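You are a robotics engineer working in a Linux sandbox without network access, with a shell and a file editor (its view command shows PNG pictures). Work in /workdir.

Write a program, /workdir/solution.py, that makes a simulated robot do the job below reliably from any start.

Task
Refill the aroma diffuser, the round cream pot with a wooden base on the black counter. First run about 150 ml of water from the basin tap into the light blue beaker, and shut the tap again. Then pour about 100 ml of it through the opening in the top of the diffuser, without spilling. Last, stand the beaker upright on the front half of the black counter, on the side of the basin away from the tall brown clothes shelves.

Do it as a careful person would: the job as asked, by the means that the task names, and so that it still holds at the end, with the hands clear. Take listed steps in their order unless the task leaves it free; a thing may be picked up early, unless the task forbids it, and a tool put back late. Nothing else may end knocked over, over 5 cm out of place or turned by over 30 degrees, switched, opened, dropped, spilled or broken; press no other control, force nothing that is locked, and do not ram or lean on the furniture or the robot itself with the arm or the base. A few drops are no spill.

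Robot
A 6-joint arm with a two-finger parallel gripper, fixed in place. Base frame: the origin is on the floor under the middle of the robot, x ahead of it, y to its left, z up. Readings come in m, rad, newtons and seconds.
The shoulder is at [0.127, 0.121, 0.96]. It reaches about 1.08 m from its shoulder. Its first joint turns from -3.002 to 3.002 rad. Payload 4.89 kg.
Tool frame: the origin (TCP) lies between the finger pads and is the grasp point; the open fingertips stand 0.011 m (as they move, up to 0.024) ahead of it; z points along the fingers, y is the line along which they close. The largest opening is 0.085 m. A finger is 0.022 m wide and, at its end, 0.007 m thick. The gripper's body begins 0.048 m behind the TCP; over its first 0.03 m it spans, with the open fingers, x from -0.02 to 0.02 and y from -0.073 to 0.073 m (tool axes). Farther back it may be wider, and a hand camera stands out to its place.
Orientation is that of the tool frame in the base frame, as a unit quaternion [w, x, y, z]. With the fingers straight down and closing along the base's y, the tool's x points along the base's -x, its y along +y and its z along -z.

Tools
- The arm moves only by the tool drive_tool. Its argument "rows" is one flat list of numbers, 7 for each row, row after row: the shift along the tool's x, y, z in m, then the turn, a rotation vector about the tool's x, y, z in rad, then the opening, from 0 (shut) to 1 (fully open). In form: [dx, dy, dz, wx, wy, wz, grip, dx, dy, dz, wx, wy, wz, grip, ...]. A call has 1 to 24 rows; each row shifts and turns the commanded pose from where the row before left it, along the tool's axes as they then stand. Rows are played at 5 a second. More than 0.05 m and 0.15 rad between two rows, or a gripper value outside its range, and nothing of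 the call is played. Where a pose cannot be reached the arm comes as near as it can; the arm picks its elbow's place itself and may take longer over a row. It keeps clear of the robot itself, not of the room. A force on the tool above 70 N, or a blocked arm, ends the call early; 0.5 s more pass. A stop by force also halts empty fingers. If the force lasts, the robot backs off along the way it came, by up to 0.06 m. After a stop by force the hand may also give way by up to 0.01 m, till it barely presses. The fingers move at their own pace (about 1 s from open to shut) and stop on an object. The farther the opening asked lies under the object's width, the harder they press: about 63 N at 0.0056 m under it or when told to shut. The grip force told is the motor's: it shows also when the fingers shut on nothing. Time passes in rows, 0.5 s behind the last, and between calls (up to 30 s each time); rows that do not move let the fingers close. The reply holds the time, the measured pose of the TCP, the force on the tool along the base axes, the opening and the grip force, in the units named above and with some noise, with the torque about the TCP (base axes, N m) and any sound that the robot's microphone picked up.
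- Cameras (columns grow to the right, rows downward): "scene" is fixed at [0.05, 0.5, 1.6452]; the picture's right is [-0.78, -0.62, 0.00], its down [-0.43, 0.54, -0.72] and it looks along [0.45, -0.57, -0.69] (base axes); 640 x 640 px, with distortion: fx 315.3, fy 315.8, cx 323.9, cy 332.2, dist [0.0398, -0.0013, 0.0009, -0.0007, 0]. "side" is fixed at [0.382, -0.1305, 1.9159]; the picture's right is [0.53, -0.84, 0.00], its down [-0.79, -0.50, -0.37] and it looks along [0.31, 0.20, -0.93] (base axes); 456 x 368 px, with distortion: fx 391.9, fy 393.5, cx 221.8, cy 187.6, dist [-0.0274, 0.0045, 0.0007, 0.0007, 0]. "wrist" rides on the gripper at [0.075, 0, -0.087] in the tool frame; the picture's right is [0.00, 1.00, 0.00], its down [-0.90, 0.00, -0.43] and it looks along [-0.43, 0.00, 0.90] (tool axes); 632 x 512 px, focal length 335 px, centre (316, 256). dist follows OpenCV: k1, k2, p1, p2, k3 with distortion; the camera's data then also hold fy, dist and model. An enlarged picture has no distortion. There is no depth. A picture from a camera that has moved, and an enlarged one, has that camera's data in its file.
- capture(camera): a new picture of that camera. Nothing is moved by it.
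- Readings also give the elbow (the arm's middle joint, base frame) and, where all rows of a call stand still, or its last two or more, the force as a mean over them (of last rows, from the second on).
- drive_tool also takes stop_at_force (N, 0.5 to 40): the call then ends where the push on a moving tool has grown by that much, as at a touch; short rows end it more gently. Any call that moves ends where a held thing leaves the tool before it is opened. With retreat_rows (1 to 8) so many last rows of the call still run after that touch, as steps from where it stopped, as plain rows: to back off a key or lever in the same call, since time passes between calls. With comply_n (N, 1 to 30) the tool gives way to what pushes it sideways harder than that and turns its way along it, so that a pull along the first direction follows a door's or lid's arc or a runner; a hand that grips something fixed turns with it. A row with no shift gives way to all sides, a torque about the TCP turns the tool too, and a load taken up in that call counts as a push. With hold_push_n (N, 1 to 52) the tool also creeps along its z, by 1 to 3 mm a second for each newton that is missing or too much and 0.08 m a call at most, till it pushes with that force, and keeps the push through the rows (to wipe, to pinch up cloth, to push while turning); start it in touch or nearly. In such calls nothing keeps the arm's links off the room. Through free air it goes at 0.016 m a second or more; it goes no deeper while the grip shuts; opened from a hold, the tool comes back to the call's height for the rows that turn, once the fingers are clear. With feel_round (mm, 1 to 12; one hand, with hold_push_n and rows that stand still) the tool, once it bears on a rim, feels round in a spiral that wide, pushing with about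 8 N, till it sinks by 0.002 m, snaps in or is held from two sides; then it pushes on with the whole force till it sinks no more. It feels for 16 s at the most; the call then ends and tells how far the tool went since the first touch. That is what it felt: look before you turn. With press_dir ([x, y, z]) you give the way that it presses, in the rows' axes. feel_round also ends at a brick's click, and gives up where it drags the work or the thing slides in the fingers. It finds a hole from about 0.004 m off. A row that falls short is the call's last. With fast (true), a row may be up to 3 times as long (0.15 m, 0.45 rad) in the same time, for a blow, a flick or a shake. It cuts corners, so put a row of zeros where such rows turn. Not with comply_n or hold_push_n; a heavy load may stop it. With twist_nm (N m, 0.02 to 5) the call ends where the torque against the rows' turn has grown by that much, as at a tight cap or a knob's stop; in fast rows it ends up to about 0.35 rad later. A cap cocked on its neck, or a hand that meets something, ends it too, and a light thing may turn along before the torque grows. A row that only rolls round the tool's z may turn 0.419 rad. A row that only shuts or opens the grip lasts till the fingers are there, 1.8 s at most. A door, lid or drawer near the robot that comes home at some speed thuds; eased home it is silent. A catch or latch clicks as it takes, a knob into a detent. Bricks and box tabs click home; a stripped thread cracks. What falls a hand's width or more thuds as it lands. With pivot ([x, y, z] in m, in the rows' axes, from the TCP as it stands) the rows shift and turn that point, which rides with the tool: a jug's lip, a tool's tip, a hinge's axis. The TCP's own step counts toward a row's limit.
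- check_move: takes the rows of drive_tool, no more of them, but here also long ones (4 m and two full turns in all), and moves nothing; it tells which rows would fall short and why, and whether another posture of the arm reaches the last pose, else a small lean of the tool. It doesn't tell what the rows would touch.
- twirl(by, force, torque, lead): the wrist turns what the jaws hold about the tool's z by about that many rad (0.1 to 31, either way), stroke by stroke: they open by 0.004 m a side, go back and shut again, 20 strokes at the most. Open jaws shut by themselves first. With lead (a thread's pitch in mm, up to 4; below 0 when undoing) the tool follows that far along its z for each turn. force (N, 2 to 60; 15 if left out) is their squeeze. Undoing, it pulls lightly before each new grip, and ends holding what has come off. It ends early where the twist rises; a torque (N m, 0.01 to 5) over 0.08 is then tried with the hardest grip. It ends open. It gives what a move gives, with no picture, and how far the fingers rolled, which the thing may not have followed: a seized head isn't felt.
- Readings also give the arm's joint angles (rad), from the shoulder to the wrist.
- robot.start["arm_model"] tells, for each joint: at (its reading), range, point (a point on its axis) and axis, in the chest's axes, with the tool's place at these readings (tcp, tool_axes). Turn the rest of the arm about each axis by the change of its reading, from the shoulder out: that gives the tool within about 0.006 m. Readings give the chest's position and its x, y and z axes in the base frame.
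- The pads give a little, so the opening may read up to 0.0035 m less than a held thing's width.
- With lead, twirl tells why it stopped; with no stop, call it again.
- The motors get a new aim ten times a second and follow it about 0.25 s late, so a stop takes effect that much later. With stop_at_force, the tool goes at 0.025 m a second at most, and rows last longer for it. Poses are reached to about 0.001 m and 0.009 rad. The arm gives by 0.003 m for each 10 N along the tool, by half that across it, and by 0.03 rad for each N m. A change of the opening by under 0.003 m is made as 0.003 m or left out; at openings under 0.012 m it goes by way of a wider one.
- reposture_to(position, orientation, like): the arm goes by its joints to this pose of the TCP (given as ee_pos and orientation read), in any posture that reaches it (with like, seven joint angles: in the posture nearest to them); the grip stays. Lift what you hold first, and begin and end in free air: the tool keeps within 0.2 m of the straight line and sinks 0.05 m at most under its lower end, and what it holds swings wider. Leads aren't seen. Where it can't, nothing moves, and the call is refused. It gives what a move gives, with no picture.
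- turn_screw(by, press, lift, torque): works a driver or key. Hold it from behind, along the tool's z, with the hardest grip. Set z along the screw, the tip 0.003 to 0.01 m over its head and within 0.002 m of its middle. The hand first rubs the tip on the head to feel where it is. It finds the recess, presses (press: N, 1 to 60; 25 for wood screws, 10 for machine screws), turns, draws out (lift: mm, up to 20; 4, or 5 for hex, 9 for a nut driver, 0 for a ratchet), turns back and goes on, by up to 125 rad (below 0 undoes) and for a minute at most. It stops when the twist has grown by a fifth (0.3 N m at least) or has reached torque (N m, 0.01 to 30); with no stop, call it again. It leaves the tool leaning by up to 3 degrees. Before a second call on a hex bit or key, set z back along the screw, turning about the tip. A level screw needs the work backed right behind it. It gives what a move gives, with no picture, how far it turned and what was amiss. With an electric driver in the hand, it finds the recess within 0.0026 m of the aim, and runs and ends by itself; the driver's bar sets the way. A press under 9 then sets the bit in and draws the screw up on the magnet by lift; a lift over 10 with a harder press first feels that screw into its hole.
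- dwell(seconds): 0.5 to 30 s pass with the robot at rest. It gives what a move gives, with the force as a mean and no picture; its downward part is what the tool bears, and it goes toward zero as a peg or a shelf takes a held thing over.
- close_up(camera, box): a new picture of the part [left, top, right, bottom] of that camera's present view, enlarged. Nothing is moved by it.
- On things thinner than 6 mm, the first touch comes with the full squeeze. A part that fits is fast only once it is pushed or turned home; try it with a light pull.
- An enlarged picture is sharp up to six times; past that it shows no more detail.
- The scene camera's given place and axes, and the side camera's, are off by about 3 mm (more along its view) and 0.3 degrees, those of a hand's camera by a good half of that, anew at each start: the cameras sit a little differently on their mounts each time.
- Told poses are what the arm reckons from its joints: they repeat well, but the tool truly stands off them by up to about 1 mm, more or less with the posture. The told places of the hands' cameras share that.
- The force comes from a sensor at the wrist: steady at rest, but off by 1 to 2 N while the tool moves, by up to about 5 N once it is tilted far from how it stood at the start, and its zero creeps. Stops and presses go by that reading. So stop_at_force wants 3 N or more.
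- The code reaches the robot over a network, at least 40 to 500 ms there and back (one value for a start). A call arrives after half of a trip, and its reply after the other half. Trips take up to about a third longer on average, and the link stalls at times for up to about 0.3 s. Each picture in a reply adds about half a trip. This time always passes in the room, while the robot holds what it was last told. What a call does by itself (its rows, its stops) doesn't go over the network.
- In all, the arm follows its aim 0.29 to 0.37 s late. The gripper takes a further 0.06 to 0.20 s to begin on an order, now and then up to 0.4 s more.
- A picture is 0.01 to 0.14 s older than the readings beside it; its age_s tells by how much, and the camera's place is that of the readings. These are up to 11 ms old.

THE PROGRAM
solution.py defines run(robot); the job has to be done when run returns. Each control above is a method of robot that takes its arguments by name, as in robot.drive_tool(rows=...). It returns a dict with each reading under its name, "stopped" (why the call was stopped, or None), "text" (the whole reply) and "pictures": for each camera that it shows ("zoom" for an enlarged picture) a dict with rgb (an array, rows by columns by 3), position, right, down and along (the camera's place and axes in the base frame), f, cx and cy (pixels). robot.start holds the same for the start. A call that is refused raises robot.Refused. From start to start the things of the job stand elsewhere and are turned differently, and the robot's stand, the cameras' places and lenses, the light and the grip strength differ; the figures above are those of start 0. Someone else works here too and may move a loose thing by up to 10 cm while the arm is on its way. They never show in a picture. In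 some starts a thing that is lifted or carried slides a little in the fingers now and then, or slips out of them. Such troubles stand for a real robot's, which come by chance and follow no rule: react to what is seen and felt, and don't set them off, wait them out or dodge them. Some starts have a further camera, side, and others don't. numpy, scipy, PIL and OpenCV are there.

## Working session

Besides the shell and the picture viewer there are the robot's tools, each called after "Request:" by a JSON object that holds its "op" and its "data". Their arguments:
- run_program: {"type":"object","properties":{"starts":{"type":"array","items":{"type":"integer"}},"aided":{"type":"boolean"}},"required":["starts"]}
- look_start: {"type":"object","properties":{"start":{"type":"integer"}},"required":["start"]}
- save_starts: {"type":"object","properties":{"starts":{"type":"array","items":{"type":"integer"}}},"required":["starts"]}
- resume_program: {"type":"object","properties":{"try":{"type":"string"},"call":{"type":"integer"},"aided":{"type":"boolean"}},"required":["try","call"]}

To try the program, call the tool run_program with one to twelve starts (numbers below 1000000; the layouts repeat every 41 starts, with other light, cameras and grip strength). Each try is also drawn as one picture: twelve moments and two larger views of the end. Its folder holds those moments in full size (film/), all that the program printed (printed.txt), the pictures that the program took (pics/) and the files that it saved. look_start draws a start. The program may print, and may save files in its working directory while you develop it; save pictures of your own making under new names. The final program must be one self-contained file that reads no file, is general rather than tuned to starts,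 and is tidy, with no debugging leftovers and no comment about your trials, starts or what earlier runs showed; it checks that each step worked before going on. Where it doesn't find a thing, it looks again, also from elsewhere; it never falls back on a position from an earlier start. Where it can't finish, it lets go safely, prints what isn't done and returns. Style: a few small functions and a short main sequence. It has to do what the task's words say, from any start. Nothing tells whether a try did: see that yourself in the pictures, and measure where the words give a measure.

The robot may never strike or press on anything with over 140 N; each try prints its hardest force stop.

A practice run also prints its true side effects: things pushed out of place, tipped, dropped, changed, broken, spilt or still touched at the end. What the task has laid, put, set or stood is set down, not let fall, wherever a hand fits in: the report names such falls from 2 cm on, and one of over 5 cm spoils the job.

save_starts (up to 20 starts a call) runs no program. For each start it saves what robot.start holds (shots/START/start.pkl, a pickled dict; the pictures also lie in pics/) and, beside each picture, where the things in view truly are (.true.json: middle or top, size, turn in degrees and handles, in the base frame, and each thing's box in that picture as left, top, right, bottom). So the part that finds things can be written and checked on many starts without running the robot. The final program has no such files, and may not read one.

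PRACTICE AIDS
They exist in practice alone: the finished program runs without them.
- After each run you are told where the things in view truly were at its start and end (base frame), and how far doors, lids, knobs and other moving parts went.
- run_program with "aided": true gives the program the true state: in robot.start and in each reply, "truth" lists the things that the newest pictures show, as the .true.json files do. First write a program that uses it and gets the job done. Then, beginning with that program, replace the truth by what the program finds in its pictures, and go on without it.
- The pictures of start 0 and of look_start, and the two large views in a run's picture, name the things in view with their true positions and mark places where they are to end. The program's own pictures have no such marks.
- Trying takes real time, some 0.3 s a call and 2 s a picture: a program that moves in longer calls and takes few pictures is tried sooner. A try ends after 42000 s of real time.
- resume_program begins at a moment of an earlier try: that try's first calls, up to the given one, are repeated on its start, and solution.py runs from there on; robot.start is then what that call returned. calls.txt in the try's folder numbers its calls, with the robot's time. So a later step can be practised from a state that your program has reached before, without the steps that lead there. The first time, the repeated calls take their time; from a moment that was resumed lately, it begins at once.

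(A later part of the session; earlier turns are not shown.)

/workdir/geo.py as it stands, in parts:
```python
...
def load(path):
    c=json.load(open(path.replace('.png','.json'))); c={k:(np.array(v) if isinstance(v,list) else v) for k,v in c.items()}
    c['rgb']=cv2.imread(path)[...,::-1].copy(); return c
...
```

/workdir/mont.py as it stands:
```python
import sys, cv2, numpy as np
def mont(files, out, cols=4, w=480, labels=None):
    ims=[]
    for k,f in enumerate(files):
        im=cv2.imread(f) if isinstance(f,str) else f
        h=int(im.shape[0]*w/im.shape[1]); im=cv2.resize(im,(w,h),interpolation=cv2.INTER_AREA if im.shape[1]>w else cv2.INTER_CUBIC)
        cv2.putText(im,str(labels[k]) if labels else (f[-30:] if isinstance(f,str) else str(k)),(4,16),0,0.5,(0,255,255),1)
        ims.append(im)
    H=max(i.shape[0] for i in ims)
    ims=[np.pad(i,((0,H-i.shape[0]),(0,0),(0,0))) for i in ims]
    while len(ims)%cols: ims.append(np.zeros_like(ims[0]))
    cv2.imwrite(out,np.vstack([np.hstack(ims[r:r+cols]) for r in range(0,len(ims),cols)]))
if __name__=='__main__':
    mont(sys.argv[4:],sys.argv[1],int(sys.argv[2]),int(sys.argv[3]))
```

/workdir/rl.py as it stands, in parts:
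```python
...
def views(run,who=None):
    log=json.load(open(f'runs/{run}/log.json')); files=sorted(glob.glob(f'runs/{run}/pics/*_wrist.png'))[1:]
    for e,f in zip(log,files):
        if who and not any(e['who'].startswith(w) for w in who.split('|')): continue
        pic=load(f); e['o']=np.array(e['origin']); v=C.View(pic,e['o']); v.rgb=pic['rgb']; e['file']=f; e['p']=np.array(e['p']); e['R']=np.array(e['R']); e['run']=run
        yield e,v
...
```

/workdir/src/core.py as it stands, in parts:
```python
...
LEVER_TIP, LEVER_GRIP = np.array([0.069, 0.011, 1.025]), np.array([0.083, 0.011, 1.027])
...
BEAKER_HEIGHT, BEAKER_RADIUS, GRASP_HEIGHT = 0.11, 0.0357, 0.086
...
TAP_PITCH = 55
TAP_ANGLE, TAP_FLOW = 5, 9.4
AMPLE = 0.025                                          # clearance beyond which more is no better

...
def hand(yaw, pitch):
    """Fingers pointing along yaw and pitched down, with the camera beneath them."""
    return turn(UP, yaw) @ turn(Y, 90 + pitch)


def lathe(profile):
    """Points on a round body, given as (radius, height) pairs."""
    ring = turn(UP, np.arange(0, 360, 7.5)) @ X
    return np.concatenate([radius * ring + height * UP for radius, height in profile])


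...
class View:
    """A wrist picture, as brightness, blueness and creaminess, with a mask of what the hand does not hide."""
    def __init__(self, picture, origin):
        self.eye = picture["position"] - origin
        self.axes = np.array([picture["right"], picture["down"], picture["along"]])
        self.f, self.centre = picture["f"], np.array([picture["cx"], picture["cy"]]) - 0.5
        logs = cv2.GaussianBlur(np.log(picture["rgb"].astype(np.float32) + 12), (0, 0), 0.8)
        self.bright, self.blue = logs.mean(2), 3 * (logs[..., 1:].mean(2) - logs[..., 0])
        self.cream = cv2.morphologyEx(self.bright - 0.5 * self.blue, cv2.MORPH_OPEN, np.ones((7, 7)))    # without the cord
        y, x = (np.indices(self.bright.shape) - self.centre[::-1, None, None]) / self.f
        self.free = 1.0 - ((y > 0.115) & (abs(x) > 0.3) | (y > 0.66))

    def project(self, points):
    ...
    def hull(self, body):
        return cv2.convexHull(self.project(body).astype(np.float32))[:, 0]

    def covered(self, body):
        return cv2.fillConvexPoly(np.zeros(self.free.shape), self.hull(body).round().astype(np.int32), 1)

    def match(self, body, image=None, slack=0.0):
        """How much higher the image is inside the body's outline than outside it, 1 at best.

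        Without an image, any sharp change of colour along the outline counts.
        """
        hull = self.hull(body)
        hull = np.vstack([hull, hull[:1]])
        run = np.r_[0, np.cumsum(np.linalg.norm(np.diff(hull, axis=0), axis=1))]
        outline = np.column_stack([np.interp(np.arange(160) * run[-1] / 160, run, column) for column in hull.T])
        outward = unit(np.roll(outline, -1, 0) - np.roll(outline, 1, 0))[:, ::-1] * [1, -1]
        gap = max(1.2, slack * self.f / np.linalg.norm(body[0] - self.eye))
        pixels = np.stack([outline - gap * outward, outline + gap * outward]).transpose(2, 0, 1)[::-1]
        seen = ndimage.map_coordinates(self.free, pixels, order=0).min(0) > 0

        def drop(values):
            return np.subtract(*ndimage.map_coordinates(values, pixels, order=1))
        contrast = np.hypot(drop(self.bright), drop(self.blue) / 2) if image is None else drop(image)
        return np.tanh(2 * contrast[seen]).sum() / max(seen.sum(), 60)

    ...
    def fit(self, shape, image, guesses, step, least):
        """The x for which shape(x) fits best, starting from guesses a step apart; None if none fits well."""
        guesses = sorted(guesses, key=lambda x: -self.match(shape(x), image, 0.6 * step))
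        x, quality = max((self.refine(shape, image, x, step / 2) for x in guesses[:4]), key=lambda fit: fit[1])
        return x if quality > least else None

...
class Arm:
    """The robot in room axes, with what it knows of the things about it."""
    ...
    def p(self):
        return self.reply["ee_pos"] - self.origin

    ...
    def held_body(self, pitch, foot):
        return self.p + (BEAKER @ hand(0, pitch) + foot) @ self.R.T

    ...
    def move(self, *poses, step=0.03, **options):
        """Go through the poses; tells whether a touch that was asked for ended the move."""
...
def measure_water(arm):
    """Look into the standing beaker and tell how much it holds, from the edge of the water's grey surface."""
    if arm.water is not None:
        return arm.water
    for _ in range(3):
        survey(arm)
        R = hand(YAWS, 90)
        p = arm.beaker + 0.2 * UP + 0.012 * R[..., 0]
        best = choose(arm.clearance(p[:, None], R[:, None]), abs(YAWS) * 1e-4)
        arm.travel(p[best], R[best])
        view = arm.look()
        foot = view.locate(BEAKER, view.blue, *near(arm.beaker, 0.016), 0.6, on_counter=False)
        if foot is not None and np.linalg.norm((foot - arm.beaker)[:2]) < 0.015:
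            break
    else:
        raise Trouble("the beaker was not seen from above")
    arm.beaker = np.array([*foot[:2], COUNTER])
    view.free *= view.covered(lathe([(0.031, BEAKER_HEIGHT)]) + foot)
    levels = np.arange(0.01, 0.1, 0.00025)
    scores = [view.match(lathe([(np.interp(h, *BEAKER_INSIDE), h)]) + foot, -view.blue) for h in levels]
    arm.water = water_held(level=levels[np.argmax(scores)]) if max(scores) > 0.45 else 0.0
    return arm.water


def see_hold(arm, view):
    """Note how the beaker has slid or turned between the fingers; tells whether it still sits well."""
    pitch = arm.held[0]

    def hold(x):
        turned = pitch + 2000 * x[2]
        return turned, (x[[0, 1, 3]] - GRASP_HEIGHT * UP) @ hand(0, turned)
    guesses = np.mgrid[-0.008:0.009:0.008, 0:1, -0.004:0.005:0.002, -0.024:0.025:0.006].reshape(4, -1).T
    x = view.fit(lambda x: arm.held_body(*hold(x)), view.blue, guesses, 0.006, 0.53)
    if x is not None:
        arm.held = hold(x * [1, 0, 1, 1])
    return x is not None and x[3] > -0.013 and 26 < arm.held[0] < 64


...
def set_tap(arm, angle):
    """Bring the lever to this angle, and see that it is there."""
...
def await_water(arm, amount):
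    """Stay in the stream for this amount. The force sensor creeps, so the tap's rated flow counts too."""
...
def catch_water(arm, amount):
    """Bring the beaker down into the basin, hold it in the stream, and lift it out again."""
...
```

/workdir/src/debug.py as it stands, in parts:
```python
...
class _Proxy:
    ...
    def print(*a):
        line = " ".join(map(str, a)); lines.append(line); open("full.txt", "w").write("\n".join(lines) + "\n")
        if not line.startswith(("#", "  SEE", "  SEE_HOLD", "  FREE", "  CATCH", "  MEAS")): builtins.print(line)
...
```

```bash
cd /workdir; cat src/core.py | tail -n +401
```

```text
def grasp_room(arm, feet, pitch):
    """The room for grasping at each of these places, from each of YAWS."""
    R = hand(YAWS, pitch)
    return arm.clearance(grasp_way(feet[..., None, :], R), R[:, None], mind_beaker=False)


def beaker_in_place(arm, tolerance):
    """Look for the beaker around where it is thought to stand, and tell whether it is there."""
    view, expected = arm.look(), arm.beaker
    arm.beaker = view.locate(BEAKER, view.blue, *near(expected, 0.048), 0.5)
    return arm.beaker is not None and np.linalg.norm(arm.beaker - expected) < tolerance


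def close_in(arm, R):
    """Bring the open hand round the beaker in stages; tells whether it got there with the beaker still in place."""
    standoff = grasp_way(arm.beaker, R)[0]
    arm.travel(standoff, R)
    if not beaker_in_place(arm, 0.012):
        return False
    for stage in (0, 1):
        way = [(p, R) for p in grasp_way(arm.beaker, R)[stage:stage + 2]]
        touched = arm.move(*way, step=0.005, stop_at_force=6)
        if not beaker_in_place(arm, 0.006) or touched:
            arm.move((standoff, R), step=0.02)
            return False
    return True


def pick_up(arm, pitch):
    """Take the beaker by its upper wall and lift it."""
    arm.opening = 1.0
    for _ in range(5):
        if arm.beaker is None:
            survey(arm)
        R = hand(YAWS[choose(grasp_room(arm, arm.beaker, pitch), abs(YAWS) * 1e-4)], pitch)
        if not close_in(arm, R):
            continue
        foot, arm.beaker = (arm.beaker - arm.p) @ arm.R * [1, 0, 1], None
        if not 0.064 < arm.grip(0.7) < 0.074:
            raise Trouble("the fingers did not shut on the beaker")
        arm.held = pitch, foot
        arm.move((arm.p + 0.15 * UP, R), step=0.02)
        check_hold(arm)
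        return
    raise Trouble("the beaker could not be grasped")


def free_spot(arm, pitches):
    """A clear place on the front half of the counter where the hand has room at these pitches."""
    spots = grid(*GOAL, 0.02)
    room = np.min([grasp_room(arm, spots, pitch).max(-1) for pitch in pitches], 0)
    room = np.minimum(room, np.linalg.norm(spots - arm.diffuser, axis=1) - 0.1)
    for point in arm.clutter:
        room = np.minimum(room, np.linalg.norm(spots - point, axis=1) - 0.032)
    return spots[choose(room, 0.02 * np.linalg.norm(spots[:, :2] - np.mean(GOAL, 0), axis=1))]


def put_down(arm, spot):
    """Lower the beaker until the counter bears it, let go, and see that it stands."""
    yaw = YAWS[choose(grasp_room(arm, spot, arm.held[0]), abs(YAWS) * 1e-4)]
    arm.travel(*arm.holding(spot + 0.15 * UP, hand(yaw, arm.held[0])))
    arm.move(arm.holding(spot + 0.03 * UP, hand(yaw, arm.held[0])), step=0.02)
    see_hold(arm, arm.look())
    R = hand(yaw, arm.held[0])
    arm.move(arm.holding(spot + 0.015 * UP, R), step=0.01)
    if not arm.move(arm.holding(spot - 0.015 * UP, R), step=0.004, stop_at_force=4):
        raise Trouble("the counter was not felt under the beaker")
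    arm.held, arm.beaker = None, spot
    arm.grip(1.0)
    arm.move((grasp_way(spot, R)[0], R), step=0.02)
    if not beaker_in_place(arm, 0.03):
        raise Trouble("the beaker is not standing where it was put")


# ---------------------------------------------------------------- the tap

def swung(p, angle):
    """Where a point of the lever gets to when the lever is lifted by this angle."""
    return LEVER_PIVOT + (p - LEVER_PIVOT) @ turn(Y, angle).T


def elevation(p):
    return np.degrees(np.arctan2(p[2] - LEVER_PIVOT[2], LEVER_PIVOT[0] - p[0]))


def lever_likeness(view, angle, aside):
    """How well the flat dark end of the lever's rod shows where this angle and sideways offset put it."""
    disc = swung(LEVER_END, angle) + aside * Y
    face = np.sort(view.at(view.bright, disc[len(disc) // 3:]))
    face = face[:len(face) * 3 // 4]                  # without the glint of a drop
    return view.match(disc, -view.bright, 0.001) - 3 * face.std()


def see_lever(arm):
    """How far the lever is lifted from where it was first seen."""
    R = hand(0, TAP_PITCH)
    for shift in (0, 0.01, -0.01):
        arm.move((LEVER_GRIP - 0.07 * R[:, 2] + shift * Y, R))
        view = arm.look()
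        guesses = itertools.product(np.arange(-2, 16, 0.25), np.arange(-0.007, 0.008, 0.001))
        likeness, angle = max((lever_likeness(view, angle, aside), angle) for angle, aside in guesses)
        if likeness > 0.2:
            if arm.lever_shut is None:
                arm.lever_shut = angle
            return angle - arm.lever_shut
    raise Trouble("the tap's lever is not seen")


def swing_lever(arm, now, goal):
    """Pinch the lever and swing it, making up for what the arm gives; a goal of 0 presses it home."""
    standoff = arm.p, arm.R
    arm.move((swung(LEVER_GRIP, now), hand(0, TAP_PITCH + now)), step=0.02)
    if 0.008 < arm.grip(0.0) < 0.02:
        start, change = arm.p, (goal or -1) - now
        for _ in range(5):
            arm.move((swung(start, change), hand(0, TAP_PITCH + now + change)), step=0.003, stop_at_force=40)
            if (goal - now - elevation(arm.p) + elevation(start)) * np.sign(change) < 0.2:
                break
    arm.grip(0.5)
    arm.move(standoff, step=0.02)


def set_tap(arm, angle):
    """Bring the lever to this angle, and see that it is there."""
    R = hand(0, TAP_PITCH)
    arm.opening, arm.tap_open = 0.5, True
    arm.travel(LEVER_GRIP - 0.1 * R[:, 2], R)
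    for _ in range(4):
        now = see_lever(arm)
        if abs(now - angle) < (1.4 if angle else 0.9):
            arm.tap_open = angle > 0
            arm.move((LEVER_GRIP - 0.1 * R[:, 2], R))
            return
        swing_lever(arm, now, angle)
    raise Trouble("the tap's lever does not go where it should")


def await_water(arm, amount):
    """Stay in the stream for this amount. The force sensor creeps, so the tap's rated flow counts too."""
    entered, times, weights, left, flow = arm.reply["clock"], [], [], np.inf, TAP_FLOW
    while left > 2 and flow > 2:
        reply = arm.robot.dwell(seconds=1)
        times.append(reply["clock"] - entered)
        weights.append(-reply["mean force"][2] / 0.00981)
        if times[-1] > 6:
            weighed = np.polyfit(times, weights, 1)[0]
            flow = weighed if abs(weighed - TAP_FLOW) > 3 else (weighed + 4 * TAP_FLOW) / 5
        left = amount / max(flow, 2) - times[-1] - 1.7
    time.sleep(np.clip(left, 0, 2))


def catch_water(arm, amount):
    """Bring the beaker down into the basin, hold it in the stream, and lift it out again."""
    def pose(back, up):
        return arm.holding(UNDER_TAP - back * X + up * UP, hand(0, arm.held[0]))
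    arm.travel(*pose(0.11, 0.15))
    check_hold(arm)
    way_out = pose(0.07, 0), pose(0.11, 0.15)
    try:
        arm.move(way_out[0])
        check_hold(arm)
        arm.water = None
        arm.move(pose(0.07, 0), pose(0, 0), step=0.02)
        await_water(arm, amount)
    finally:
        arm.move(*way_out, step=0.02)
    see_hold(arm, arm.look())


# ---------------------------------------------------------------- pouring

def pour_poses(arm, hold, heading, swing, tilts):
    """Tool poses that tip the beaker toward heading: lip low over the opening, wall and foot clear of the rim."""
    past, t = 0.008, np.radians(tilts)
    gap, slope = np.interp(tilts, (0, 35, 54), (0.028, 0.02, 0.01)), np.radians(87) - t
    above = np.minimum((DIFFUSER_MOUTH + past) * np.tan(slope) + gap / np.cos(slope), BEAKER_HEIGHT * np.cos(t) + gap)
    lip = arm.diffuser + past * turn(UP, heading) @ X + (DIFFUSER_HEIGHT + above)[:, None] * UP
    tipped = turn(UP, heading) @ turn(Y, tilts)
    R = tipped @ hand(swing, hold[0])
    return lip - tipped @ [BEAKER_RADIUS, 0, BEAKER_HEIGHT] - R @ hold[1], R


def pour_room(arm, hold):
    """All ways of pouring as (heading, swing of the hand from it), with the room that each has."""
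    ways = np.array(list(itertools.product(range(-120, 121, 15), range(-45, 46, 15))), float)
    p, R = pour_poses(arm, hold, ways[:, :1], ways[:, 1:], np.arange(0.0, 81, 10))
    return ways, arm.clearance(p, R, mind_beaker=False)


def pouring_pitch(arm):
    """The pitch of grasp that has room both for taking the beaker and for pouring."""
    pitches = np.array([35, 45, 55])
    room = [min(grasp_room(arm, arm.beaker, pitch).max(),
                pour_room(arm, (pitch, -GRASP_HEIGHT * UP @ hand(0, pitch)))[1].max()) for pitch in pitches]
    return pitches[choose(room, pitches * 1e-4)]


def sight_diffuser(arm, reach):
    """Look past the held beaker for the diffuser, within this reach of where it stood."""
    view = check_hold(arm)
    view.free *= 1 - cv2.dilate(view.covered(arm.held_body(*arm.held)), np.ones((15, 15)))
    return view.locate(DIFFUSER, view.cream, *near(arm.diffuser, reach), 0.45 if reach else 0.33)


def refind_diffuser(arm):
    """Stand back with the held beaker and look for the diffuser beside it, from one side after another."""
    for bearing, aside in itertools.product((45, 0, 75), (-28, 28)):
        R = hand(bearing - aside, arm.held[0])
        p = arm.diffuser + 0.27 * UP - 0.33 * turn(UP, bearing) @ X + 0.113 * turn(UP, bearing - aside) @ X
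        if arm.clearance(p[None], R[None]) > 0.015:
            arm.travel(p, R)
            seen = sight_diffuser(arm, 0.112)
            if seen is not None:
                return seen
    raise Trouble("the diffuser was not found again")


def aim(arm):
    """Bring the beaker over the diffuser, wherever that is now; tells the way of pouring."""
    moved = np.inf
    for _ in range(4):
        ways, room = pour_room(arm, arm.held)
        way = ways[choose(room, abs(ways.sum(1)) * 3e-5 + abs(ways[:, 1]) * 1e-4)]
        p, R = pour_poses(arm, arm.held, *way, np.zeros(1))
        arm.travel(p[0], R[0])
        seen = sight_diffuser(arm, 0)
        if seen is not None and np.linalg.norm(seen - arm.diffuser) < 0.012:
            arm.diffuser = seen
            return way
        if moved < 0.015:                             # hard to make out from here, but seen in place from beside
            return way
        seen = refind_diffuser(arm)
        moved = np.linalg.norm(seen - arm.diffuser)
        arm.diffuser = (seen + arm.diffuser) / 2 if moved < 0.015 else seen
    raise Trouble("the diffuser is not under the beaker")


def tip(arm, way, to_keep):
    """Lean the beaker to just short of pouring, then tip and right it in one brisk sweep, as a slow pour dribbles."""
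    def sweep(tilts):
        arm.move(*zip(*pour_poses(arm, arm.held, *way, tilts)), step=0.045)
        see_hold(arm, arm.look())
    tilts = np.arange(45, 80.1, 0.5)
    lagging = 8 + 0.28 * to_keep                      # water that has no time to run out
    end = np.interp(lagging - to_keep, [-water_held(tilt) for tilt in tilts], tilts)
    free_force = arm.reply["ft_force"][2]
    sweep(np.linspace(0, 42, 11))
    touching = arm.reply["ft_force"][2] - free_force > 6
    if not touching:
        arm.water = None
        sweep(np.r_[np.linspace(42, end, round((end - 42) / 3) + 1)[1:], [end] * 4, np.linspace(end, 42, 6)[1:]])
    sweep(np.linspace(35, 0, 6))
    if touching:
        raise Trouble("the beaker touched the diffuser")


# ---------------------------------------------------------------- the job

def draw_water(arm):
    """Run the tap, catch the water, stand the beaker and shut the tap; tells how much the beaker holds."""
    missing = TO_DRAW - measure_water(arm)
    if missing > 20:
        survey(arm)
        spot = free_spot(arm, (TAP_PITCH, 35))
        set_tap(arm, TAP_ANGLE)
        pick_up(arm, TAP_PITCH)
        catch_water(arm, missing)
        put_down(arm, spot)
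        set_tap(arm, 0)
        if measure_water(arm) < TO_DRAW - 20:
            raise Trouble("there is too little water in the beaker")
    return arm.water


def pour_water(arm, to_keep):
    """Pour into the diffuser all but this much, and stand the beaker on the counter."""
    if measure_water(arm) > to_keep + 20:
        pick_up(arm, pouring_pitch(arm))
        tip(arm, aim(arm), to_keep)
        put_down(arm, free_spot(arm, [arm.held[0]]))
        if measure_water(arm) > to_keep + 20:
            raise Trouble("too little water was poured")


def leave_beaker(arm):
    """See from above that the beaker stands on the front half of the counter, and move it there if not."""
    for _ in range(3):
        survey(arm)
        if (abs(arm.beaker[:2] - np.mean(GOAL, 0)) < np.ptp(GOAL, axis=0) / 2 + 0.008).all():
            return
        spot = free_spot(arm, [TAP_PITCH])
        pick_up(arm, TAP_PITCH)
        put_down(arm, spot)
    raise Trouble("the beaker does not stay on the front half of the counter")


def make_safe(arm):
    """After a failed step: stand the beaker if it is still held, lift the open hand clear, and shut the tap."""
    for _ in range(4):
        try:
            if arm.held:
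                put_down(arm, free_spot(arm, [arm.held[0]]))
            arm.grip(1.0)
            arm.move((arm.p - 0.04 * arm.R[:, 2], arm.R))
            if arm.tap_open:
                set_tap(arm, 0)
            return
        except (Trouble, arm.robot.Refused) as trouble:
            print(f"make_safe: {trouble}")
    raise Trouble("the beaker could not be put down" if arm.held else "the hand or the tap could not be made safe")


def persist(step, arm, *args):
    """Do a step; after a mishap make things safe, look afresh and do it again."""
    for attempt in range(6):
        try:
            if attempt:
                survey(arm)
            return step(arm, *args)
        except (Trouble, arm.robot.Refused) as trouble:
            print(f"{step.__name__}: {trouble}")
            make_safe(arm)
    raise Trouble("the step failed again and again")


def run(robot):
    arm = Arm(robot)
    to_do = ["draw the water and shut the tap", "pour into the diffuser", "stand the beaker on the counter"]
    try:
        find_basin(arm)
        drawn = persist(draw_water, arm)
        to_do.pop(0)
        persist(pour_water, arm, drawn - TO_POUR)
        poured = drawn - arm.water
        to_do.pop(0)
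        persist(leave_beaker, arm)
        verdict = "Done" if max(abs(drawn - TO_DRAW), abs(poured - TO_POUR)) < 25 else "The amounts are not as asked"
        print(f"{verdict}: drew {drawn:.0f} ml, poured {poured:.0f} ml and stood the beaker on the counter.")
    except (Trouble, robot.Refused) as trouble:
        print(f"Stopped, as {trouble}. Not done: {'; '.join(to_do)}.")
```

```bash
cd /workdir; cat rl.py; cat src/debug.py; cat t13.py; ls runs | tail -30; cat runs/018_start100/printed.txt | head -30; head -80 runs/018_start100/full.txt
```

```text
"""Load the logged wrist views of a run."""
import sys,glob,json; sys.path.insert(0,'src')
import numpy as np,cv2, core as C
from geo import load
from mont import mont
def views(run,who=None):
    log=json.load(open(f'runs/{run}/log.json')); files=sorted(glob.glob(f'runs/{run}/pics/*_wrist.png'))[1:]
    for e,f in zip(log,files):
        if who and not any(e['who'].startswith(w) for w in who.split('|')): continue
        pic=load(f); e['o']=np.array(e['origin']); v=C.View(pic,e['o']); v.rgb=pic['rgb']; e['file']=f; e['p']=np.array(e['p']); e['R']=np.array(e['R']); e['run']=run
        yield e,v
def draw(v,bodies,box=None,k=2,gamma=0.7):
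    box=box or (0,0,632,512); box=[int(b) for b in box]
    pad=200; src=np.pad(v.rgb,((pad,pad),(pad,pad),(0,0)))
    im=cv2.resize(src[box[1]+pad:box[3]+pad,box[0]+pad:box[2]+pad,::-1],None,fx=k,fy=k,interpolation=cv2.INTER_CUBIC); im=(255*(im/255.)**gamma).astype(np.uint8)
    for j,b in enumerate(bodies):
        h=v.hull(b); h=np.vstack([h,h[:1]]); run=np.r_[0,np.cumsum(np.linalg.norm(np.diff(h,axis=0),axis=1))]
        for s in np.linspace(0,run[-1],50):
            u=[np.interp(s,run,c) for c in h.T]; cv2.circle(im,(int((u[0]+.5-box[0])*k),int((u[1]+.5-box[1])*k)),1,[(0,0,255),(0,255,0),(0,255,255),(255,0,255)][j%4],-1)
    return im
def tpos(e,name):
    t=e['truth'].get(name); return None if t is None else np.array([*t['centre'][:2],0.9])-e['o']


# ======== development harness ========
import json, sys
_S = {"n": 0, "truth": {}, "arm": None, "log": []}
def _caller():
    f = sys._getframe(2); names = []
    while f and len(names) < 4:
        if f.f_code.co_name not in ("drive", "look", "<genexpr>", "<listcomp>", "wrapped"): names.append(f.f_code.co_name)
        f = f.f_back
    return "<".join(names[:3])
class _Proxy:
    def __init__(s, r): s.r, s.start, s.Refused = r, r.start, r.Refused; s.note(r.start)
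    def note(s, rep):
        if "truth" in rep: _S["truth"] = {t["name"]: t for t in rep["truth"]}
    def capture(s, **k):
        rep = s.r.capture(**k); _S["n"] += 1; s.note(rep); a = _S["arm"]
        _S["log"].append(dict(n=_S["n"], who=_caller(), origin=list(a.origin), truth=_S["truth"], p=list(a.p), R=a.R.tolist(), held=a.held and [float(a.held[0]), list(a.held[1])]))
        json.dump(_S["log"], open("log.json", "w"))
        return rep
    def dwell(s, **k):
        rep = s.r.dwell(**k); _S["n"] += 1; print(f'#{_S["n"]} dwell t {rep["clock"]} {rep["mean force"]}'); return rep
    def drive_tool(s, **k):
        rep = s.r.drive_tool(**k); _S["n"] += 1; a = _S["arm"]
        print(f'#{_S["n"]} {_caller()} rows {len(k["rows"])//7} p {np.round(rep["ee_pos"]-a.origin,4)} F {rep["ft_force"]} w {rep["grip_width"]} {rep["gripper_force"]} t {rep["clock"]}', rep["stopped"] or "", [l for l in rep["text"].split("\n") if "sound" in l or "heard" in l] or "")
        return rep
_init = Arm.__init__
def _init2(s, r): _init(s, r); _S["arm"] = s
Arm.__init__ = _init2
_fit, _refine = View.fit, View.refine
def _fit2(s, *a):
    s.quality = -9; return _fit(s, *a)
def _refine2(s, *a):
    x, q = _refine(s, *a)
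    if q > s.quality: s.best, s.quality = x, q
    return x, q
View.fit, View.refine = _fit2, _refine2
_locate = View.locate
def _locate2(s, body, image, *a, **k):
    out = _locate(s, body, image, *a, **k); o = _S["arm"].origin
    name = "water beaker" if body is BEAKER else "aroma diffuser" if body is DIFFUSER else "black basin top"
    t = _S["truth"].get(name); err = None
    if t and out is not None:
        err = np.round(1000 * ((out + o)[:2] - (np.array(t["centre"][:2]) if "centre" in t else np.array(t["top"][:2]) + [0.118, -0.4333])), 1)
    print(f'  SEE #{_S["n"]} {sys._getframe(1).f_code.co_name} {name[6:]} {None if out is None else np.round(out[:2],4)} z {1000*s.best[2]:.1f} q {s.quality:.2f} err {err}')
    return out
View.locate = _locate2
def _wrap(name, after):
    f = globals()[name]
    def wrapped(arm, *a, **k):
        out = f(arm, *a, **k); print(f'  {name.upper()} #{_S["n"]}', after(arm, a, out)); return out
    globals()[name] = wrapped
def _held(arm, a, ok):
    view = a[0]
    t = _S["truth"].get("water beaker"); up = arm.R @ (UP @ hand(0, arm.held[0])); mid = arm.p + arm.origin + arm.R @ arm.held[1] + 0.055 * up
    return f'pitch {arm.held[0]:.1f} foot {np.round(hand(0, arm.held[0]) @ arm.held[1] * 1000, 1)} q {view.quality:.2f} tilt {np.degrees(np.arccos(min(up[2], 1))):.1f}', t and (np.round(1000 * (mid - t["centre"]), 1), t["tilt"])
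_wrap("see_hold", _held)
_wrap("measure_water", lambda arm, a, out: round(float(out), 1))
_wrap("see_lever", lambda arm, a, out: (round(float(out), 2), _S["truth"].get("basin tap lever", {}).get("now")))
_wrap("tip", lambda arm, a, out: (round(float(a[1])), a[0], round(float(arm.held[0]), 1)))
_wrap("free_spot", lambda arm, a, out: (np.round(out, 3), len(arm.clutter)))
_run = run
def run(robot):
    import builtins
    global print
    lines, short = [], []
    def print(*a):
        line = " ".join(map(str, a)); lines.append(line); open("full.txt", "w").write("\n".join(lines) + "\n")
        if not line.startswith(("#", "  SEE", "  SEE_HOLD", "  FREE", "  CATCH", "  MEAS")): builtins.print(line)
    _run(_Proxy(robot))
from rl import *
import itertools, os
from multiprocessing import Pool
end=C.LEVER_TIP + C.lathe([(0.0065, 0), (0.0055, 0), (0.003, 0)]) @ C.turn(C.Y, 90)
AN,AS=np.arange(-2, 16, 0.25), np.arange(-0.007, 0.008, 0.001)
def one(d):
    run=os.path.basename(d); out=[]
    for e,v in views(run,'set_tap|see_lever'):
        op=cv2.morphologyEx(v.bright,cv2.MORPH_OPEN,cv2.getStructuringElement(cv2.MORPH_ELLIPSE,(9,9)))
        S=np.zeros((len(AN),len(AS),4))
        for i,a in enumerate(AN):
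            for j,s in enumerate(AS):
                disc=C.swung(end,a)+s*C.Y; m=v.match(disc,-v.bright,0.001); val=v.at(v.bright,disc[48:])
                S[i,j]=m-2*val.std(), m-2*np.sort(val)[:72].std()*1.5, m-3*np.median(abs(val-np.median(val))), m-2*v.at(op,disc[48:]).std()
        r=[]
        for k in range(4):
            P=S[...,k].max(1); i=P.argmax(); r.append((AN[i],P[i],P[abs(AN-AN[i])>1.6].max()))
        out.append((run,e['n'],e['truth'].get('basin tap lever',{}).get('now'),np.array(r)))
    return out
if __name__=='__main__':
    with Pool(2) as P: R=sum(P.map(one,sorted(sum([glob.glob(f'runs/{a}_start*') for a in sys.argv[1:]],[]))),[])
    A=np.array([r[3] for r in R]); print(len(R))
    for k in range(4):
        print(k,'best min',np.sort(A[:,k,1])[:10].round(2),'rival max',np.sort(A[:,k,2])[-4:].round(2),'margin',np.sort(A[:,k,1]-A[:,k,2])[:9].round(2))
        first={}; err=[]
        for r in R:
            first.setdefault(r[0],r[3][k,0])
            if r[2] is not None: err.append(r[3][k,0]-first[r[0]]-r[2])
        print('   err',np.std(err).round(2),np.min(err).round(2),np.max(err).round(2))
    for r in R:
        if r[0]=='017_start39' and r[1]<70 or np.ptp(r[3][:,0])>0.6: print(r[:3],r[3].round(2).tolist())
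016_start21
016_start22
016_start23
016_start24
016_start25
016_start6
017_start26
017_start27
017_start28
017_start30
017_start31
017_start32
017_start33
017_start34
017_start35
017_start37
017_start38
017_start39
018_start100
018_start101
018_start102
018_start103
018_start104
018_start105
018_start106
018_start107
018_start26
018_start37
018_start39
018_start40
  TIP #82 (67, array([ 0., 15.]), 35.8)
Done: drew 167 ml, poured 100 ml and stood the beaker on the counter.
#1 move<find_basin<run rows 2 p [ 0.3997 -0.1001  1.33  ] F [-0.4, 0.3, 0.5] w 0.0851 0.1 t 1.3  
  SEE #2 find_basin basin top [ 0.7796 -0.2225] z 1.6 q 0.90 err None
#3 move<travel<find_basin rows 10 p [-0.1294  0.0143  1.3299] F [0.2, 0.4, 0.4] w 0.0851 0.0 t 4.9  
  SEE #4 find_basin basin top [0.0003 0.0017] z 0.2 q 0.88 err None
  MEASURE_WATER #4 0.0
#5 move<travel<survey rows 13 p [-0.1516  0.3892  1.3097] F [-0.6, 0.3, -0.2] w 0.0851 0.1 t 9.3  
  SEE #6 survey beaker [-0.2099  0.2941] z 1.1 q 0.88 err None
  SEE #6 survey diffuser [-0.1468  0.5243] z 0.5 q 0.78 err None
  FREE_SPOT #6 (array([-0.175,  0.385,  0.9  ]), 264)
#7 move<travel<set_tap rows 16 p [0.0234 0.0105 1.107 ] F [0.2, 1.0, -0.1] w 0.0425 0.0 t 15.4  
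#8 move<see_lever<set_tap rows 1 p [0.0431 0.0121 1.085 ] F [-0.1, 1.0, 0.2] w 0.0425 0.1 t 16.6  
  SEE_LEVER #9 (0.0, None)
#10 move<swing_lever<set_tap rows 4 p [0.0831 0.011  1.0267] F [-0.2, 0.9, 0.8] w 0.0425 0.0 t 19.4  
#11 grip<swing_lever<set_tap rows 1 p [0.083  0.0085 1.027 ] F [0.6, -3.8, 0.5] w 0.0136 54.3 t 21.3  
#12 move<swing_lever<set_tap rows 4 p [0.0862 0.0086 1.0345] F [1.1, -3.0, -1.1] w 0.0136 54.4 t 23.1  
#13 move<swing_lever<set_tap rows 1 p [0.0872 0.0086 1.0359] F [-0.9, -2.6, 0.8] w 0.0136 54.8 t 24.2  
#14 grip<swing_lever<set_tap rows 1 p [0.0873 0.0107 1.0361] F [0.2, 0.6, 0.3] w 0.0429 0.2 t 26.0  
#15 move<swing_lever<set_tap rows 4 p [0.043  0.0126 1.0839] F [-0.1, 0.7, -0.2] w 0.0429 0.1 t 27.8  
#16 move<see_lever<set_tap rows 1 p [0.0433 0.0105 1.085 ] F [0.7, 1.2, 0.1] w 0.0429 0.0 t 29.0  
  SEE_LEVER #17 (6.0, None)
#18 move<set_tap<draw_water rows 1 p [0.025  0.0106 1.1091] F [0.2, 1.0, 0.3] w 0.0429 0.0 t 31.2  
#19 move<travel<close_in rows 14 p [-0.2629  0.2929  1.0891] F [0.3, 0.4, 1.0] w 0.0851 0.0 t 34.9  
  SEE #20 beaker_in_place beaker [-0.211   0.2932] z 2.3 q 0.86 err None
#21 move<close_in<pick_up rows 13 p [-0.2364  0.2928  1.0377] F [0.0, 0.8, 0.5] w 0.0851 0.0 t 39.2  
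  SEE #22 beaker_in_place beaker [-0.2104  0.2927] z 0.9 q 0.84 err None
#23 move<close_in<pick_up rows 13 p [-0.2102  0.2931  0.9853] F [0.1, 0.1, 0.3] w 0.0851 0.1 t 43.4  
  SEE #24 beaker_in_place beaker [-0.2112  0.2925] z 2.1 q 0.86 err None
#25 grip<pick_up<draw_water rows 1 p [-0.2103  0.2931  0.9857] F [-0.4, 0.3, 1.1] w 0.0704 49.5 t 45.9  
#26 move<pick_up<draw_water rows 8 p [-0.21    0.2931  1.1359] F [0.0, 0.3, -0.1] w 0.0704 49.1 t 48.4  
  SEE_HOLD #27 ('pitch 55.6 foot [ -1.3   0.  -83.9] q 0.82 tilt 0.7', None)
#28 move<travel<catch_water rows 11 p [-0.0638  0.0114  1.0505] F [0.5, 1.0, -0.3] w 0.0704 49.6 t 52.8  
  SEE_HOLD #29 ('pitch 55.7 foot [ -0.7   0.  -84.1] q 0.75 tilt 0.3', None)
#30 move<catch_water<draw_water rows 6 p [-0.0251  0.0108  0.9019] F [-0.1, 0.3, -0.1] w 0.0704 49.6 t 56.0  
  SEE_HOLD #31 ('pitch 54.7 foot [  0.1   0.  -83.5] q 0.72 tilt 1.2', None)
#32 move<catch_water<draw_water rows 5 p [0.0436 0.0113 0.9017] F [-0.3, 1.0, -0.4] w 0.0704 49.5 t 59.1  
#33 dwell t 60.9 [-0.18, 0.84, -0.51]
#34 dwell t 62.7 [-0.15, 0.87, -0.72]
#35 dwell t 64.5 [-0.14, 0.86, -0.86]
#36 dwell t 66.3 [-0.13, 0.85, -1.07]
#37 dwell t 68.1 [-0.13, 0.89, -1.25]
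#38 dwell t 69.8 [-0.12, 0.89, -1.46]
#39 dwell t 71.7 [-0.1, 0.87, -1.66]
#40 move<catch_water<draw_water rows 12 p [-0.0661  0.0107  1.0517] F [0.4, 0.8, -1.6] w 0.0704 52.8 t 76.2  
  SEE_HOLD #41 ('pitch 55.4 foot [ -0.4   0.  -83.1] q 0.74 tilt 0.1', None)
#42 move<travel<put_down rows 14 p [-0.1726  0.3857  1.1332] F [0.4, 0.7, -1.3] w 0.0704 53.0 t 80.9  
#43 move<put_down<draw_water rows 7 p [-0.1747  0.385   1.0124] F [0.5, 0.5, -1.5] w 0.0704 52.5 t 83.2  
  SEE_HOLD #44 ('pitch 55.2 foot [ -1.2   0.  -83.4] q 0.88 tilt 0.3', None)
#45 move<put_down<draw_water rows 2 p [-0.1735  0.3848  0.9992] F [0.3, 0.9, -1.2] w 0.0704 53.1 t 85.4  
#46 move<put_down<draw_water rows 8 p [-0.1732  0.3849  0.9855] F [0.4, 1.1, -0.5] w 0.0704 52.9 t 87.4 stopped in row 6: the force on the tool changed by as much as was asked; the commanded pose now lies on the row's line, as far along as the tool got 
#47 grip<put_down<draw_water rows 1 p [-0.1731  0.3849  0.9857] F [-0.1, 1.0, 1.1] w 0.0851 0.0 t 89.0  
#48 move<put_down<draw_water rows 6 p [-0.2272  0.385   1.0901] F [0.2, 1.0, 0.2] w 0.0851 0.1 t 91.2  
  SEE #49 beaker_in_place beaker [-0.1728  0.3872] z 0.0 q 0.83 err None
#50 move<travel<set_tap rows 16 p [0.0266 0.0108 1.1099] F [0.2, 0.6, 0.4] w 0.0429 0.1 t 96.0  
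#51 move<see_lever<set_tap rows 2 p [0.0425 0.0115 1.0834] F [0.3, 0.8, 0.0] w 0.0429 0.0 t 97.3  
  SEE_LEVER #52 (5.75, None)
#53 move<swing_lever<set_tap rows 4 p [0.0876 0.0103 1.0371] F [0.1, 0.8, 0.5] w 0.0429 0.1 t 99.9  
#54 grip<swing_lever<set_tap rows 1 p [0.0876 0.0085 1.0369] F [0.4, -2.8, 0.4] w 0.0136 54.4 t 101.8  
#55 move<swing_lever<set_tap rows 5 p [0.0835 0.0088 1.0278] F [5.4, -4.6, 3.9] w 0.0136 54.4 t 103.8  
#56 move<swing_lever<set_tap rows 1 p [0.0833 0.0088 1.0274] F [8.5, -3.3, 8.0] w 0.0136 54.4 t 105.0  
#57 grip<swing_lever<set_tap rows 1 p [0.0833 0.0088 1.0274] F [0.4, 0.9, 1.1] w 0.0429 0.0 t 107.2  
#58 move<swing_lever<set_tap rows 4 p [0.0403 0.012  1.0794] F [0.2, 1.2, 0.3] w 0.0429 0.1 t 108.9  
#59 move<see_lever<set_tap rows 1 p [0.0425 0.0111 1.0848] F [0.6, 0.5, 0.7] w 0.0429 0.0 t 110.1  
  SEE_LEVER #60 (0.0, None)
#61 move<set_tap<draw_water rows 1 p [0.0262 0.0111 1.1086] F [0.3, 1.2, 0.4] w 0.0429 0.0 t 112.1  
#62 move<travel<survey rows 16 p [-0.1505  0.3908  1.31  ] F [0.3, -0.5, 0.0] w 0.0851 0.0 t 116.3  
  SEE #63 survey beaker [-0.1724  0.388 ] z 0.9 q 0.81 err None
  SEE #63 survey diffuser [-0.1467  0.5247] z 0.4 q 0.77 err None
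#64 move<travel<measure_water rows 8 p [-0.1847  0.3882  1.0996] F [0.0, 0.1, 1.1] w 0.0851 0.1 t 119.8  
  SEE #65 measure_water beaker [-0.173   0.3868] z 2.0 q 0.92 err None
  MEASURE_WATER #65 167.4
  MEASURE_WATER #65 167.4
#66 move<travel<close_in rows 8 p [-0.2451  0.3739  1.0674] F [0.5, 1.6, 0.9] w 0.0851 0.1 t 123.1  
  SEE #67 beaker_in_place beaker [-0.1746  0.3867] z 1.9 q 0.77 err None
#68 move<close_in<pick_up rows 12 p [-0.2105  0.38    1.0266] F [-0.3, 0.6, 0.8] w 0.0851 0.0 t 127.0  
  SEE #69 beaker_in_place beaker [-0.174   0.3872] z 0.9 q 0.76 err None
#70 move<close_in<pick_up rows 12 p [-0.1737  0.3878  0.9863] F [-0.5, 1.0, 0.6] w 0.0851 0.1 t 131.0  
  SEE #71 beaker_in_place beaker [-0.1754  0.3863] z 2.5 q 0.69 err None
#72 grip<pick_up<pour_water rows 1 p [-0.1738  0.3877  0.9864] F [-1.1, 0.6, 2.3] w 0.0693 49.7 t 133.8  
#73 move<pick_up<pour_water rows 8 p [-0.1739  0.3864  1.1362] F [0.3, 0.5, -1.3] w 0.0693 49.2 t 136.3  
  SEE_HOLD #74 ('pitch 34.6 foot [  0.    0.  -84.6] q 0.76 tilt 0.3', None)
```

```bash
cd /workdir; cat > t18.py <<'E'
import glob,re,numpy as np,os
R=[]
for d in sorted(glob.glob('runs/01[5-8]_start*')):
    if not os.path.exists(d+'/full.txt'): continue
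    L=open(d+'/full.txt').read().split('\n')
    idx=[i for i,l in enumerate(L) if ' dwell ' in l]
    if not idx: continue
    # first contiguous block
    blk=[idx[0]]
    for i in idx[1:]:
        if i==blk[-1]+1: blk.append(i)
    t0=float(re.search(r' t ([\d.]+)',L[blk[0]-1]).group(1))
    nxt=[l for l in L[blk[-1]+1:] if l.startswith('#')][0]
    t1=float(re.search(r' t ([\d.]+)',nxt).group(1)); rows=int(re.search(r'rows (\d+)',nxt).group(1))
    T=np.array([float(re.search(r' t ([\d.]+)',L[i]).group(1)) for i in blk]); W=np.array([-eval(L[i][L[i].index('['):])[2]/0.00981 for i in blk])
    lev=[float(re.search(r'\(([-\d.]+),',l).group(1)) for l in L[:blk[0]] if 'SEE_LEVER' in l]
    lev2=[float(re.search(r'\(([-\d.]+),',l).group(1)) for l in L[blk[0]:] if 'SEE_LEVER' in l]
    m=[float(l.split()[-1]) for l in L[blk[-1]:] if 'MEASURE_WATER' in l]
    if not m or not lev: continue
    sw=[np.array(re.search(r'p \[([^\]]*)\]',l).group(1).split(),float) for l in L[:blk[0]] if l.startswith('#') and 'grip<swing' in l]
    el=lambda p:np.degrees(np.arctan2(p[2]-0.988,0.181-p[0]))
    dur=t1-t0-rows*0.2
    R.append((lev[-1],lev2[0],el(sw[-1])-el(sw[0]),dur,np.polyfit(T,W,1)[0],m[0],m[0]/dur))
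    print(d[5:],np.round(R[-1],2))
R=np.array(R); np.save('/tmp/flow.npy',R)
f=R[:,6]; print(f.mean(),f.std())
for name,cols in dict(lever=[0],elev=[2],weighed=[4],both=[0,4],all=[0,2,4]).items():
    A=np.column_stack([np.ones(len(R)),R[:,cols]]); c=np.linalg.lstsq(A,f,rcond=None)[0]; print(name,c.round(3),(f-A@c).std().round(3),abs(f-A@c).max().round(2))
E
python3 t18.py
```

```text
017_start26 [  5.25   5.25   5.06  15.3    9.09 153.6   10.04]
017_start27 [  5.5    5.5    5.03  15.1    9.72 155.2   10.28]
017_start28 [  4.75   4.75   4.85  15.3    8.82 146.1    9.55]
017_start30 [  5.     5.     5.05  15.1    9.63 150.6    9.97]
017_start31 [  5.25   5.5    5.19  15.3    9.5  152.1    9.94]
017_start32 [  4.75   4.75   5.11  15.2    8.97 146.1    9.61]
017_start33 [  5.25   5.5    5.03  15.2    9.46 153.6   10.11]
017_start34 [  5.25   5.     5.13  15.1    9.51 147.6    9.77]
017_start35 [  5.     5.     4.9   15.9    7.14 153.6    9.66]
017_start37 [  5.25   5.5    4.85  15.1    9.03 152.1   10.07]
017_start38 [  5.     5.     4.95  15.6    8.35 137.1    8.79]
018_start100 [  6.     5.75   5.47  14.7   10.8  167.4   11.39]
018_start101 [  5.5    5.5    4.9   15.     9.5  146.1    9.74]
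018_start102 [  5.25   5.25   4.86  15.1    9.3  143.1    9.48]
018_start103 [  5.25   5.25   4.99  14.9   10.18 150.6   10.11]
018_start104 [  5.25   5.5    4.98  15.3    9.   149.1    9.75]
018_start105 [  5.5    5.25   5.04  14.9   10.19 149.1   10.01]
018_start106 [  5.5    5.5    5.34  14.9    9.66 150.6   10.11]
018_start107 [  5.25   5.25   5.21  14.5   10.61 149.1   10.28]
018_start26 [  5.5    5.5    4.92  15.6    8.38 146.1    9.37]
018_start37 [  5.5    5.5    5.18  15.1    9.09 155.2   10.28]
018_start39 [  5.5    5.5    5.32  14.9   10.18 152.1   10.21]
018_start40 [  5.25   5.5    4.85  15.3    8.72 150.6    9.84]
9.927970625832716 0.46397384643208345
lever [3.878 1.145] 0.347 0.82
elev [0.448 1.876] 0.341 0.95
weighed [6.14  0.406] 0.337 0.87
both [3.588 0.716 0.274] 0.296 0.67
all [0.867 0.579 0.843 0.186] 0.276 0.71
```

```bash
cd /workdir; cp src/core.py src/core_018b.py; python3 - <<'E'
s=open('src/core.py').read()
def rep(a,b):
    global s
    assert s.count(a)==1,a
    s=s.replace(a,b)
rep('''        self.free = 1.0 - ((y > 0.115) & (abs(x) > 0.3) | (y > 0.66))
''','''        self.fingers, self.palm = (y > 0.115) & (abs(x) > 0.3), y > 0.66
        self.ignore(self.palm)

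    def ignore(self, region):
        """Leave the fingers and this region out of all matching."""
        self.free = 1.0 - (self.fingers | region)
''')
rep('''        return cv2.fillConvexPoly(np.zeros(self.free.shape), self.hull(body).round().astype(np.int32), 1)
''','''        return cv2.fillConvexPoly(np.zeros(self.free.shape), self.hull(body).round().astype(np.int32), 1) > 0
''')
rep('''        seen = ndimage.map_coordinates(self.free, pixels, order=0).min(0) > 0
''','''        pixels[0] = np.minimum(pixels[0], len(self.free) - 1)
        seen = ndimage.map_coordinates(self.free, pixels, order=0).min(0) > 0
''')
rep('''    view.free *= view.covered(lathe([(0.031, BEAKER_HEIGHT)]) + foot)
''','''    view.ignore(view.palm | ~view.covered(lathe([(0.031, BEAKER_HEIGHT)]) + foot))
''')
rep('''    guesses = np.mgrid[-0.008:0.009:0.008, 0:1, -0.004:0.005:0.002, -0.024:0.025:0.006].reshape(4, -1).T
    x = view.fit(lambda x: arm.held_body(*hold(x)), view.blue, guesses, 0.006, 0.53)
''','''    view.ignore(False)                                # the rim lies close to the palm
    blue = np.minimum(view.blue, np.median(view.blue[view.covered(arm.held_body(*arm.held))]) - 0.4)
    guesses = np.mgrid[-4:5:4, -3:4:3, -6:7:2, -24:25:4].reshape(4, -1).T / 1000
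    x = view.fit(lambda x: arm.held_body(*hold(x)), blue, guesses, 0.004, 0.45)
''')
rep('''    view.free *= 1 - cv2.dilate(view.covered(arm.held_body(*arm.held)), np.ones((15, 15)))
''','''    view.ignore(view.palm | ndimage.maximum_filter(view.covered(arm.held_body(*arm.held)), 15))
''')
rep('''TAP_ANGLE, TAP_FLOW = 5, 9.4
''','''TAP_ANGLE, TAP_FLOW = 5, 9.1                           # a gentle stream: the lever's lift and millilitres a second
''')
rep('''    """Bring the lever to this angle, and see that it is there."""
''','''    """Bring the lever to about this angle; tells where it is then seen."""
''')
rep('''            arm.move((LEVER_GRIP - 0.1 * R[:, 2], R))
            return
''','''            arm.move((LEVER_GRIP - 0.1 * R[:, 2], R))
            return now
''')
rep('''def await_water(arm, amount):
    """Stay in the stream for this amount. The force sensor creeps, so the tap's rated flow counts too."""
    entered, times, weights, left, flow = arm.reply["clock"], [], [], np.inf, TAP_FLOW
''','''def await_water(arm, amount, lift):
    """Stay in the stream for this amount. The force sensor creeps, so the flow expected of the lever's lift counts too."""
    flow = expected = TAP_FLOW * (1 + 0.12 * (lift - TAP_ANGLE))
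    entered, times, weights, left = arm.reply["clock"], [], [], np.inf
''')
rep('''            flow = weighed if abs(weighed - TAP_FLOW) > 3 else (weighed + 4 * TAP_FLOW) / 5
''','''            flow = weighed if abs(weighed - expected) > 3 else (weighed + 3 * expected) / 4
''')
rep('def catch_water(arm, amount):','def catch_water(arm, amount, lift):')
rep('        await_water(arm, amount)\n','        await_water(arm, amount, lift)\n')
rep('        set_tap(arm, TAP_ANGLE)\n','        lift = set_tap(arm, TAP_ANGLE)\n')
rep('        catch_water(arm, missing)\n','        catch_water(arm, missing, lift)\n')
open('src/core.py','w').write(s)
E
cat > t19.py <<'E'
from rl import *
import os,time,pickle,types
from multiprocessing import Pool
UP=C.UP
_refine=C.View.refine
def r2(s,*a):
    x,q=_refine(s,*a); s.q=max(getattr(s,'q',-9),q); return x,q
C.View.refine=r2
def one(d):
    run=os.path.basename(d); out=[]
    for e,v in views(run):
        if not e['held']: continue
        arm=types.SimpleNamespace(p=e['p'],R=e['R'],held=(e['held'][0],np.array(e['held'][1])))
        arm.held_body=lambda pitch,foot:C.Arm.held_body(arm,pitch,foot)
        t0=time.time(); ok=C.see_hold(arm,v); tn,f=arm.held; t=e['truth'].get('water beaker')
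        up=e['R']@(UP@C.hand(0,tn)); mid=e['p']+e['o']+e['R']@f+0.055*up
        err=(np.linalg.norm(mid-t['centre'])*1000,np.degrees(np.arccos(min(up[2],1)))-t['tilt']) if t else (np.nan,np.nan)
        x=C.hand(0,tn)@f+C.GRASP_HEIGHT*UP
        out.append((run,e['n'],np.array([v.q,ok,*err,tn,*(1000*x),time.time()-t0])))
    return out
if __name__=='__main__':
    with Pool(2) as P: R=sum(P.map(one,sorted(sum([glob.glob(f'runs/{a}_start*') for a in sys.argv[1:]],[])),1),[])
    pickle.dump(R,open('/tmp/holds2.pkl','wb'))
    np.set_printoptions(suppress=True,linewidth=200)
    a=np.array([r[2] for r in R]); print(len(a),'qmin',np.sort(a[:,0])[:8].round(2),'err',np.nanmean(a[:,2]).round(2),np.nanmax(a[:,2]).round(1),'tilt',np.nanmean(abs(a[:,3])).round(2),np.nanmax(abs(a[:,3])).round(1),'t',a[:,-1].mean().round(2))
    old={(r[0],r[1]):r[2] for r in pickle.load(open('/tmp/holds.pkl','rb'))}
    for run,n,b in R:
        ref=max(old[run,n].values(),key=lambda c:c[1]) if (run,n) in old else None
        if not b[1] or ref is not None and (abs(b[4]-ref[4])>2 or abs(b[5]-ref[5])>3 or abs(b[7]-ref[7])>3): print(run,n,b.round(1),None if ref is None else ref[4:8].round(1))
E
OMP_NUM_THREADS=1 timeout 560 python3 t19.py 016 017 018
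```

```text
424 qmin [0.49 0.52 0.55 0.57 0.58 0.58 0.58 0.59] err 2.27 7.7 tilt 0.5 4.0 t 0.85
016_start14 83 [ 0.7  1.   5.   1.8 28.6  7.9  0.   2.   1.3] [29.9  4.2  0.7  3.8]
016_start21 72 [ 0.6  1.   2.5  2.7 29.1  3.6  0.   1.9  0.7] [31.1  2.1  0.4  1.8]
016_start6 67 [  0.8   0.    3.1  -0.8  27.7  -1.6   0.  -13.2   0.9] [ 27.4  -1.2   1.1 -13.2]
016_start6 96 [ 0.6  1.   1.   1.2 33.8  3.4  0.   4.1  1.2] [35.9  1.5  1.6  4.1]
017_start37 81 [ 0.6  0.   nan  nan 22.9 -2.8  0.  -0.1  0.5] [23.  -2.8 -1.3 -0.1]
017_start37 85 [ 0.6  0.   nan  nan 23.1 -2.   0.  -0.2  0.5] [23.  -2.  -1.3 -0.2]
018_start101 73 [  0.7   0.    nan   nan  29.3  -2.    0.  -13.5   1.5] [ 29.   -1.7   3.5 -13.5]
018_start101 76 [  0.6   0.    nan   nan  25.5  -6.9   0.  -18.    1.3] [ 27.4   0.3   3.6 -13.4]
018_start101 97 [  0.7   0.    nan   nan  25.5  -0.7   0.  -13.5   1.3] [ 25.5  -0.7   2.4 -13.5]
```

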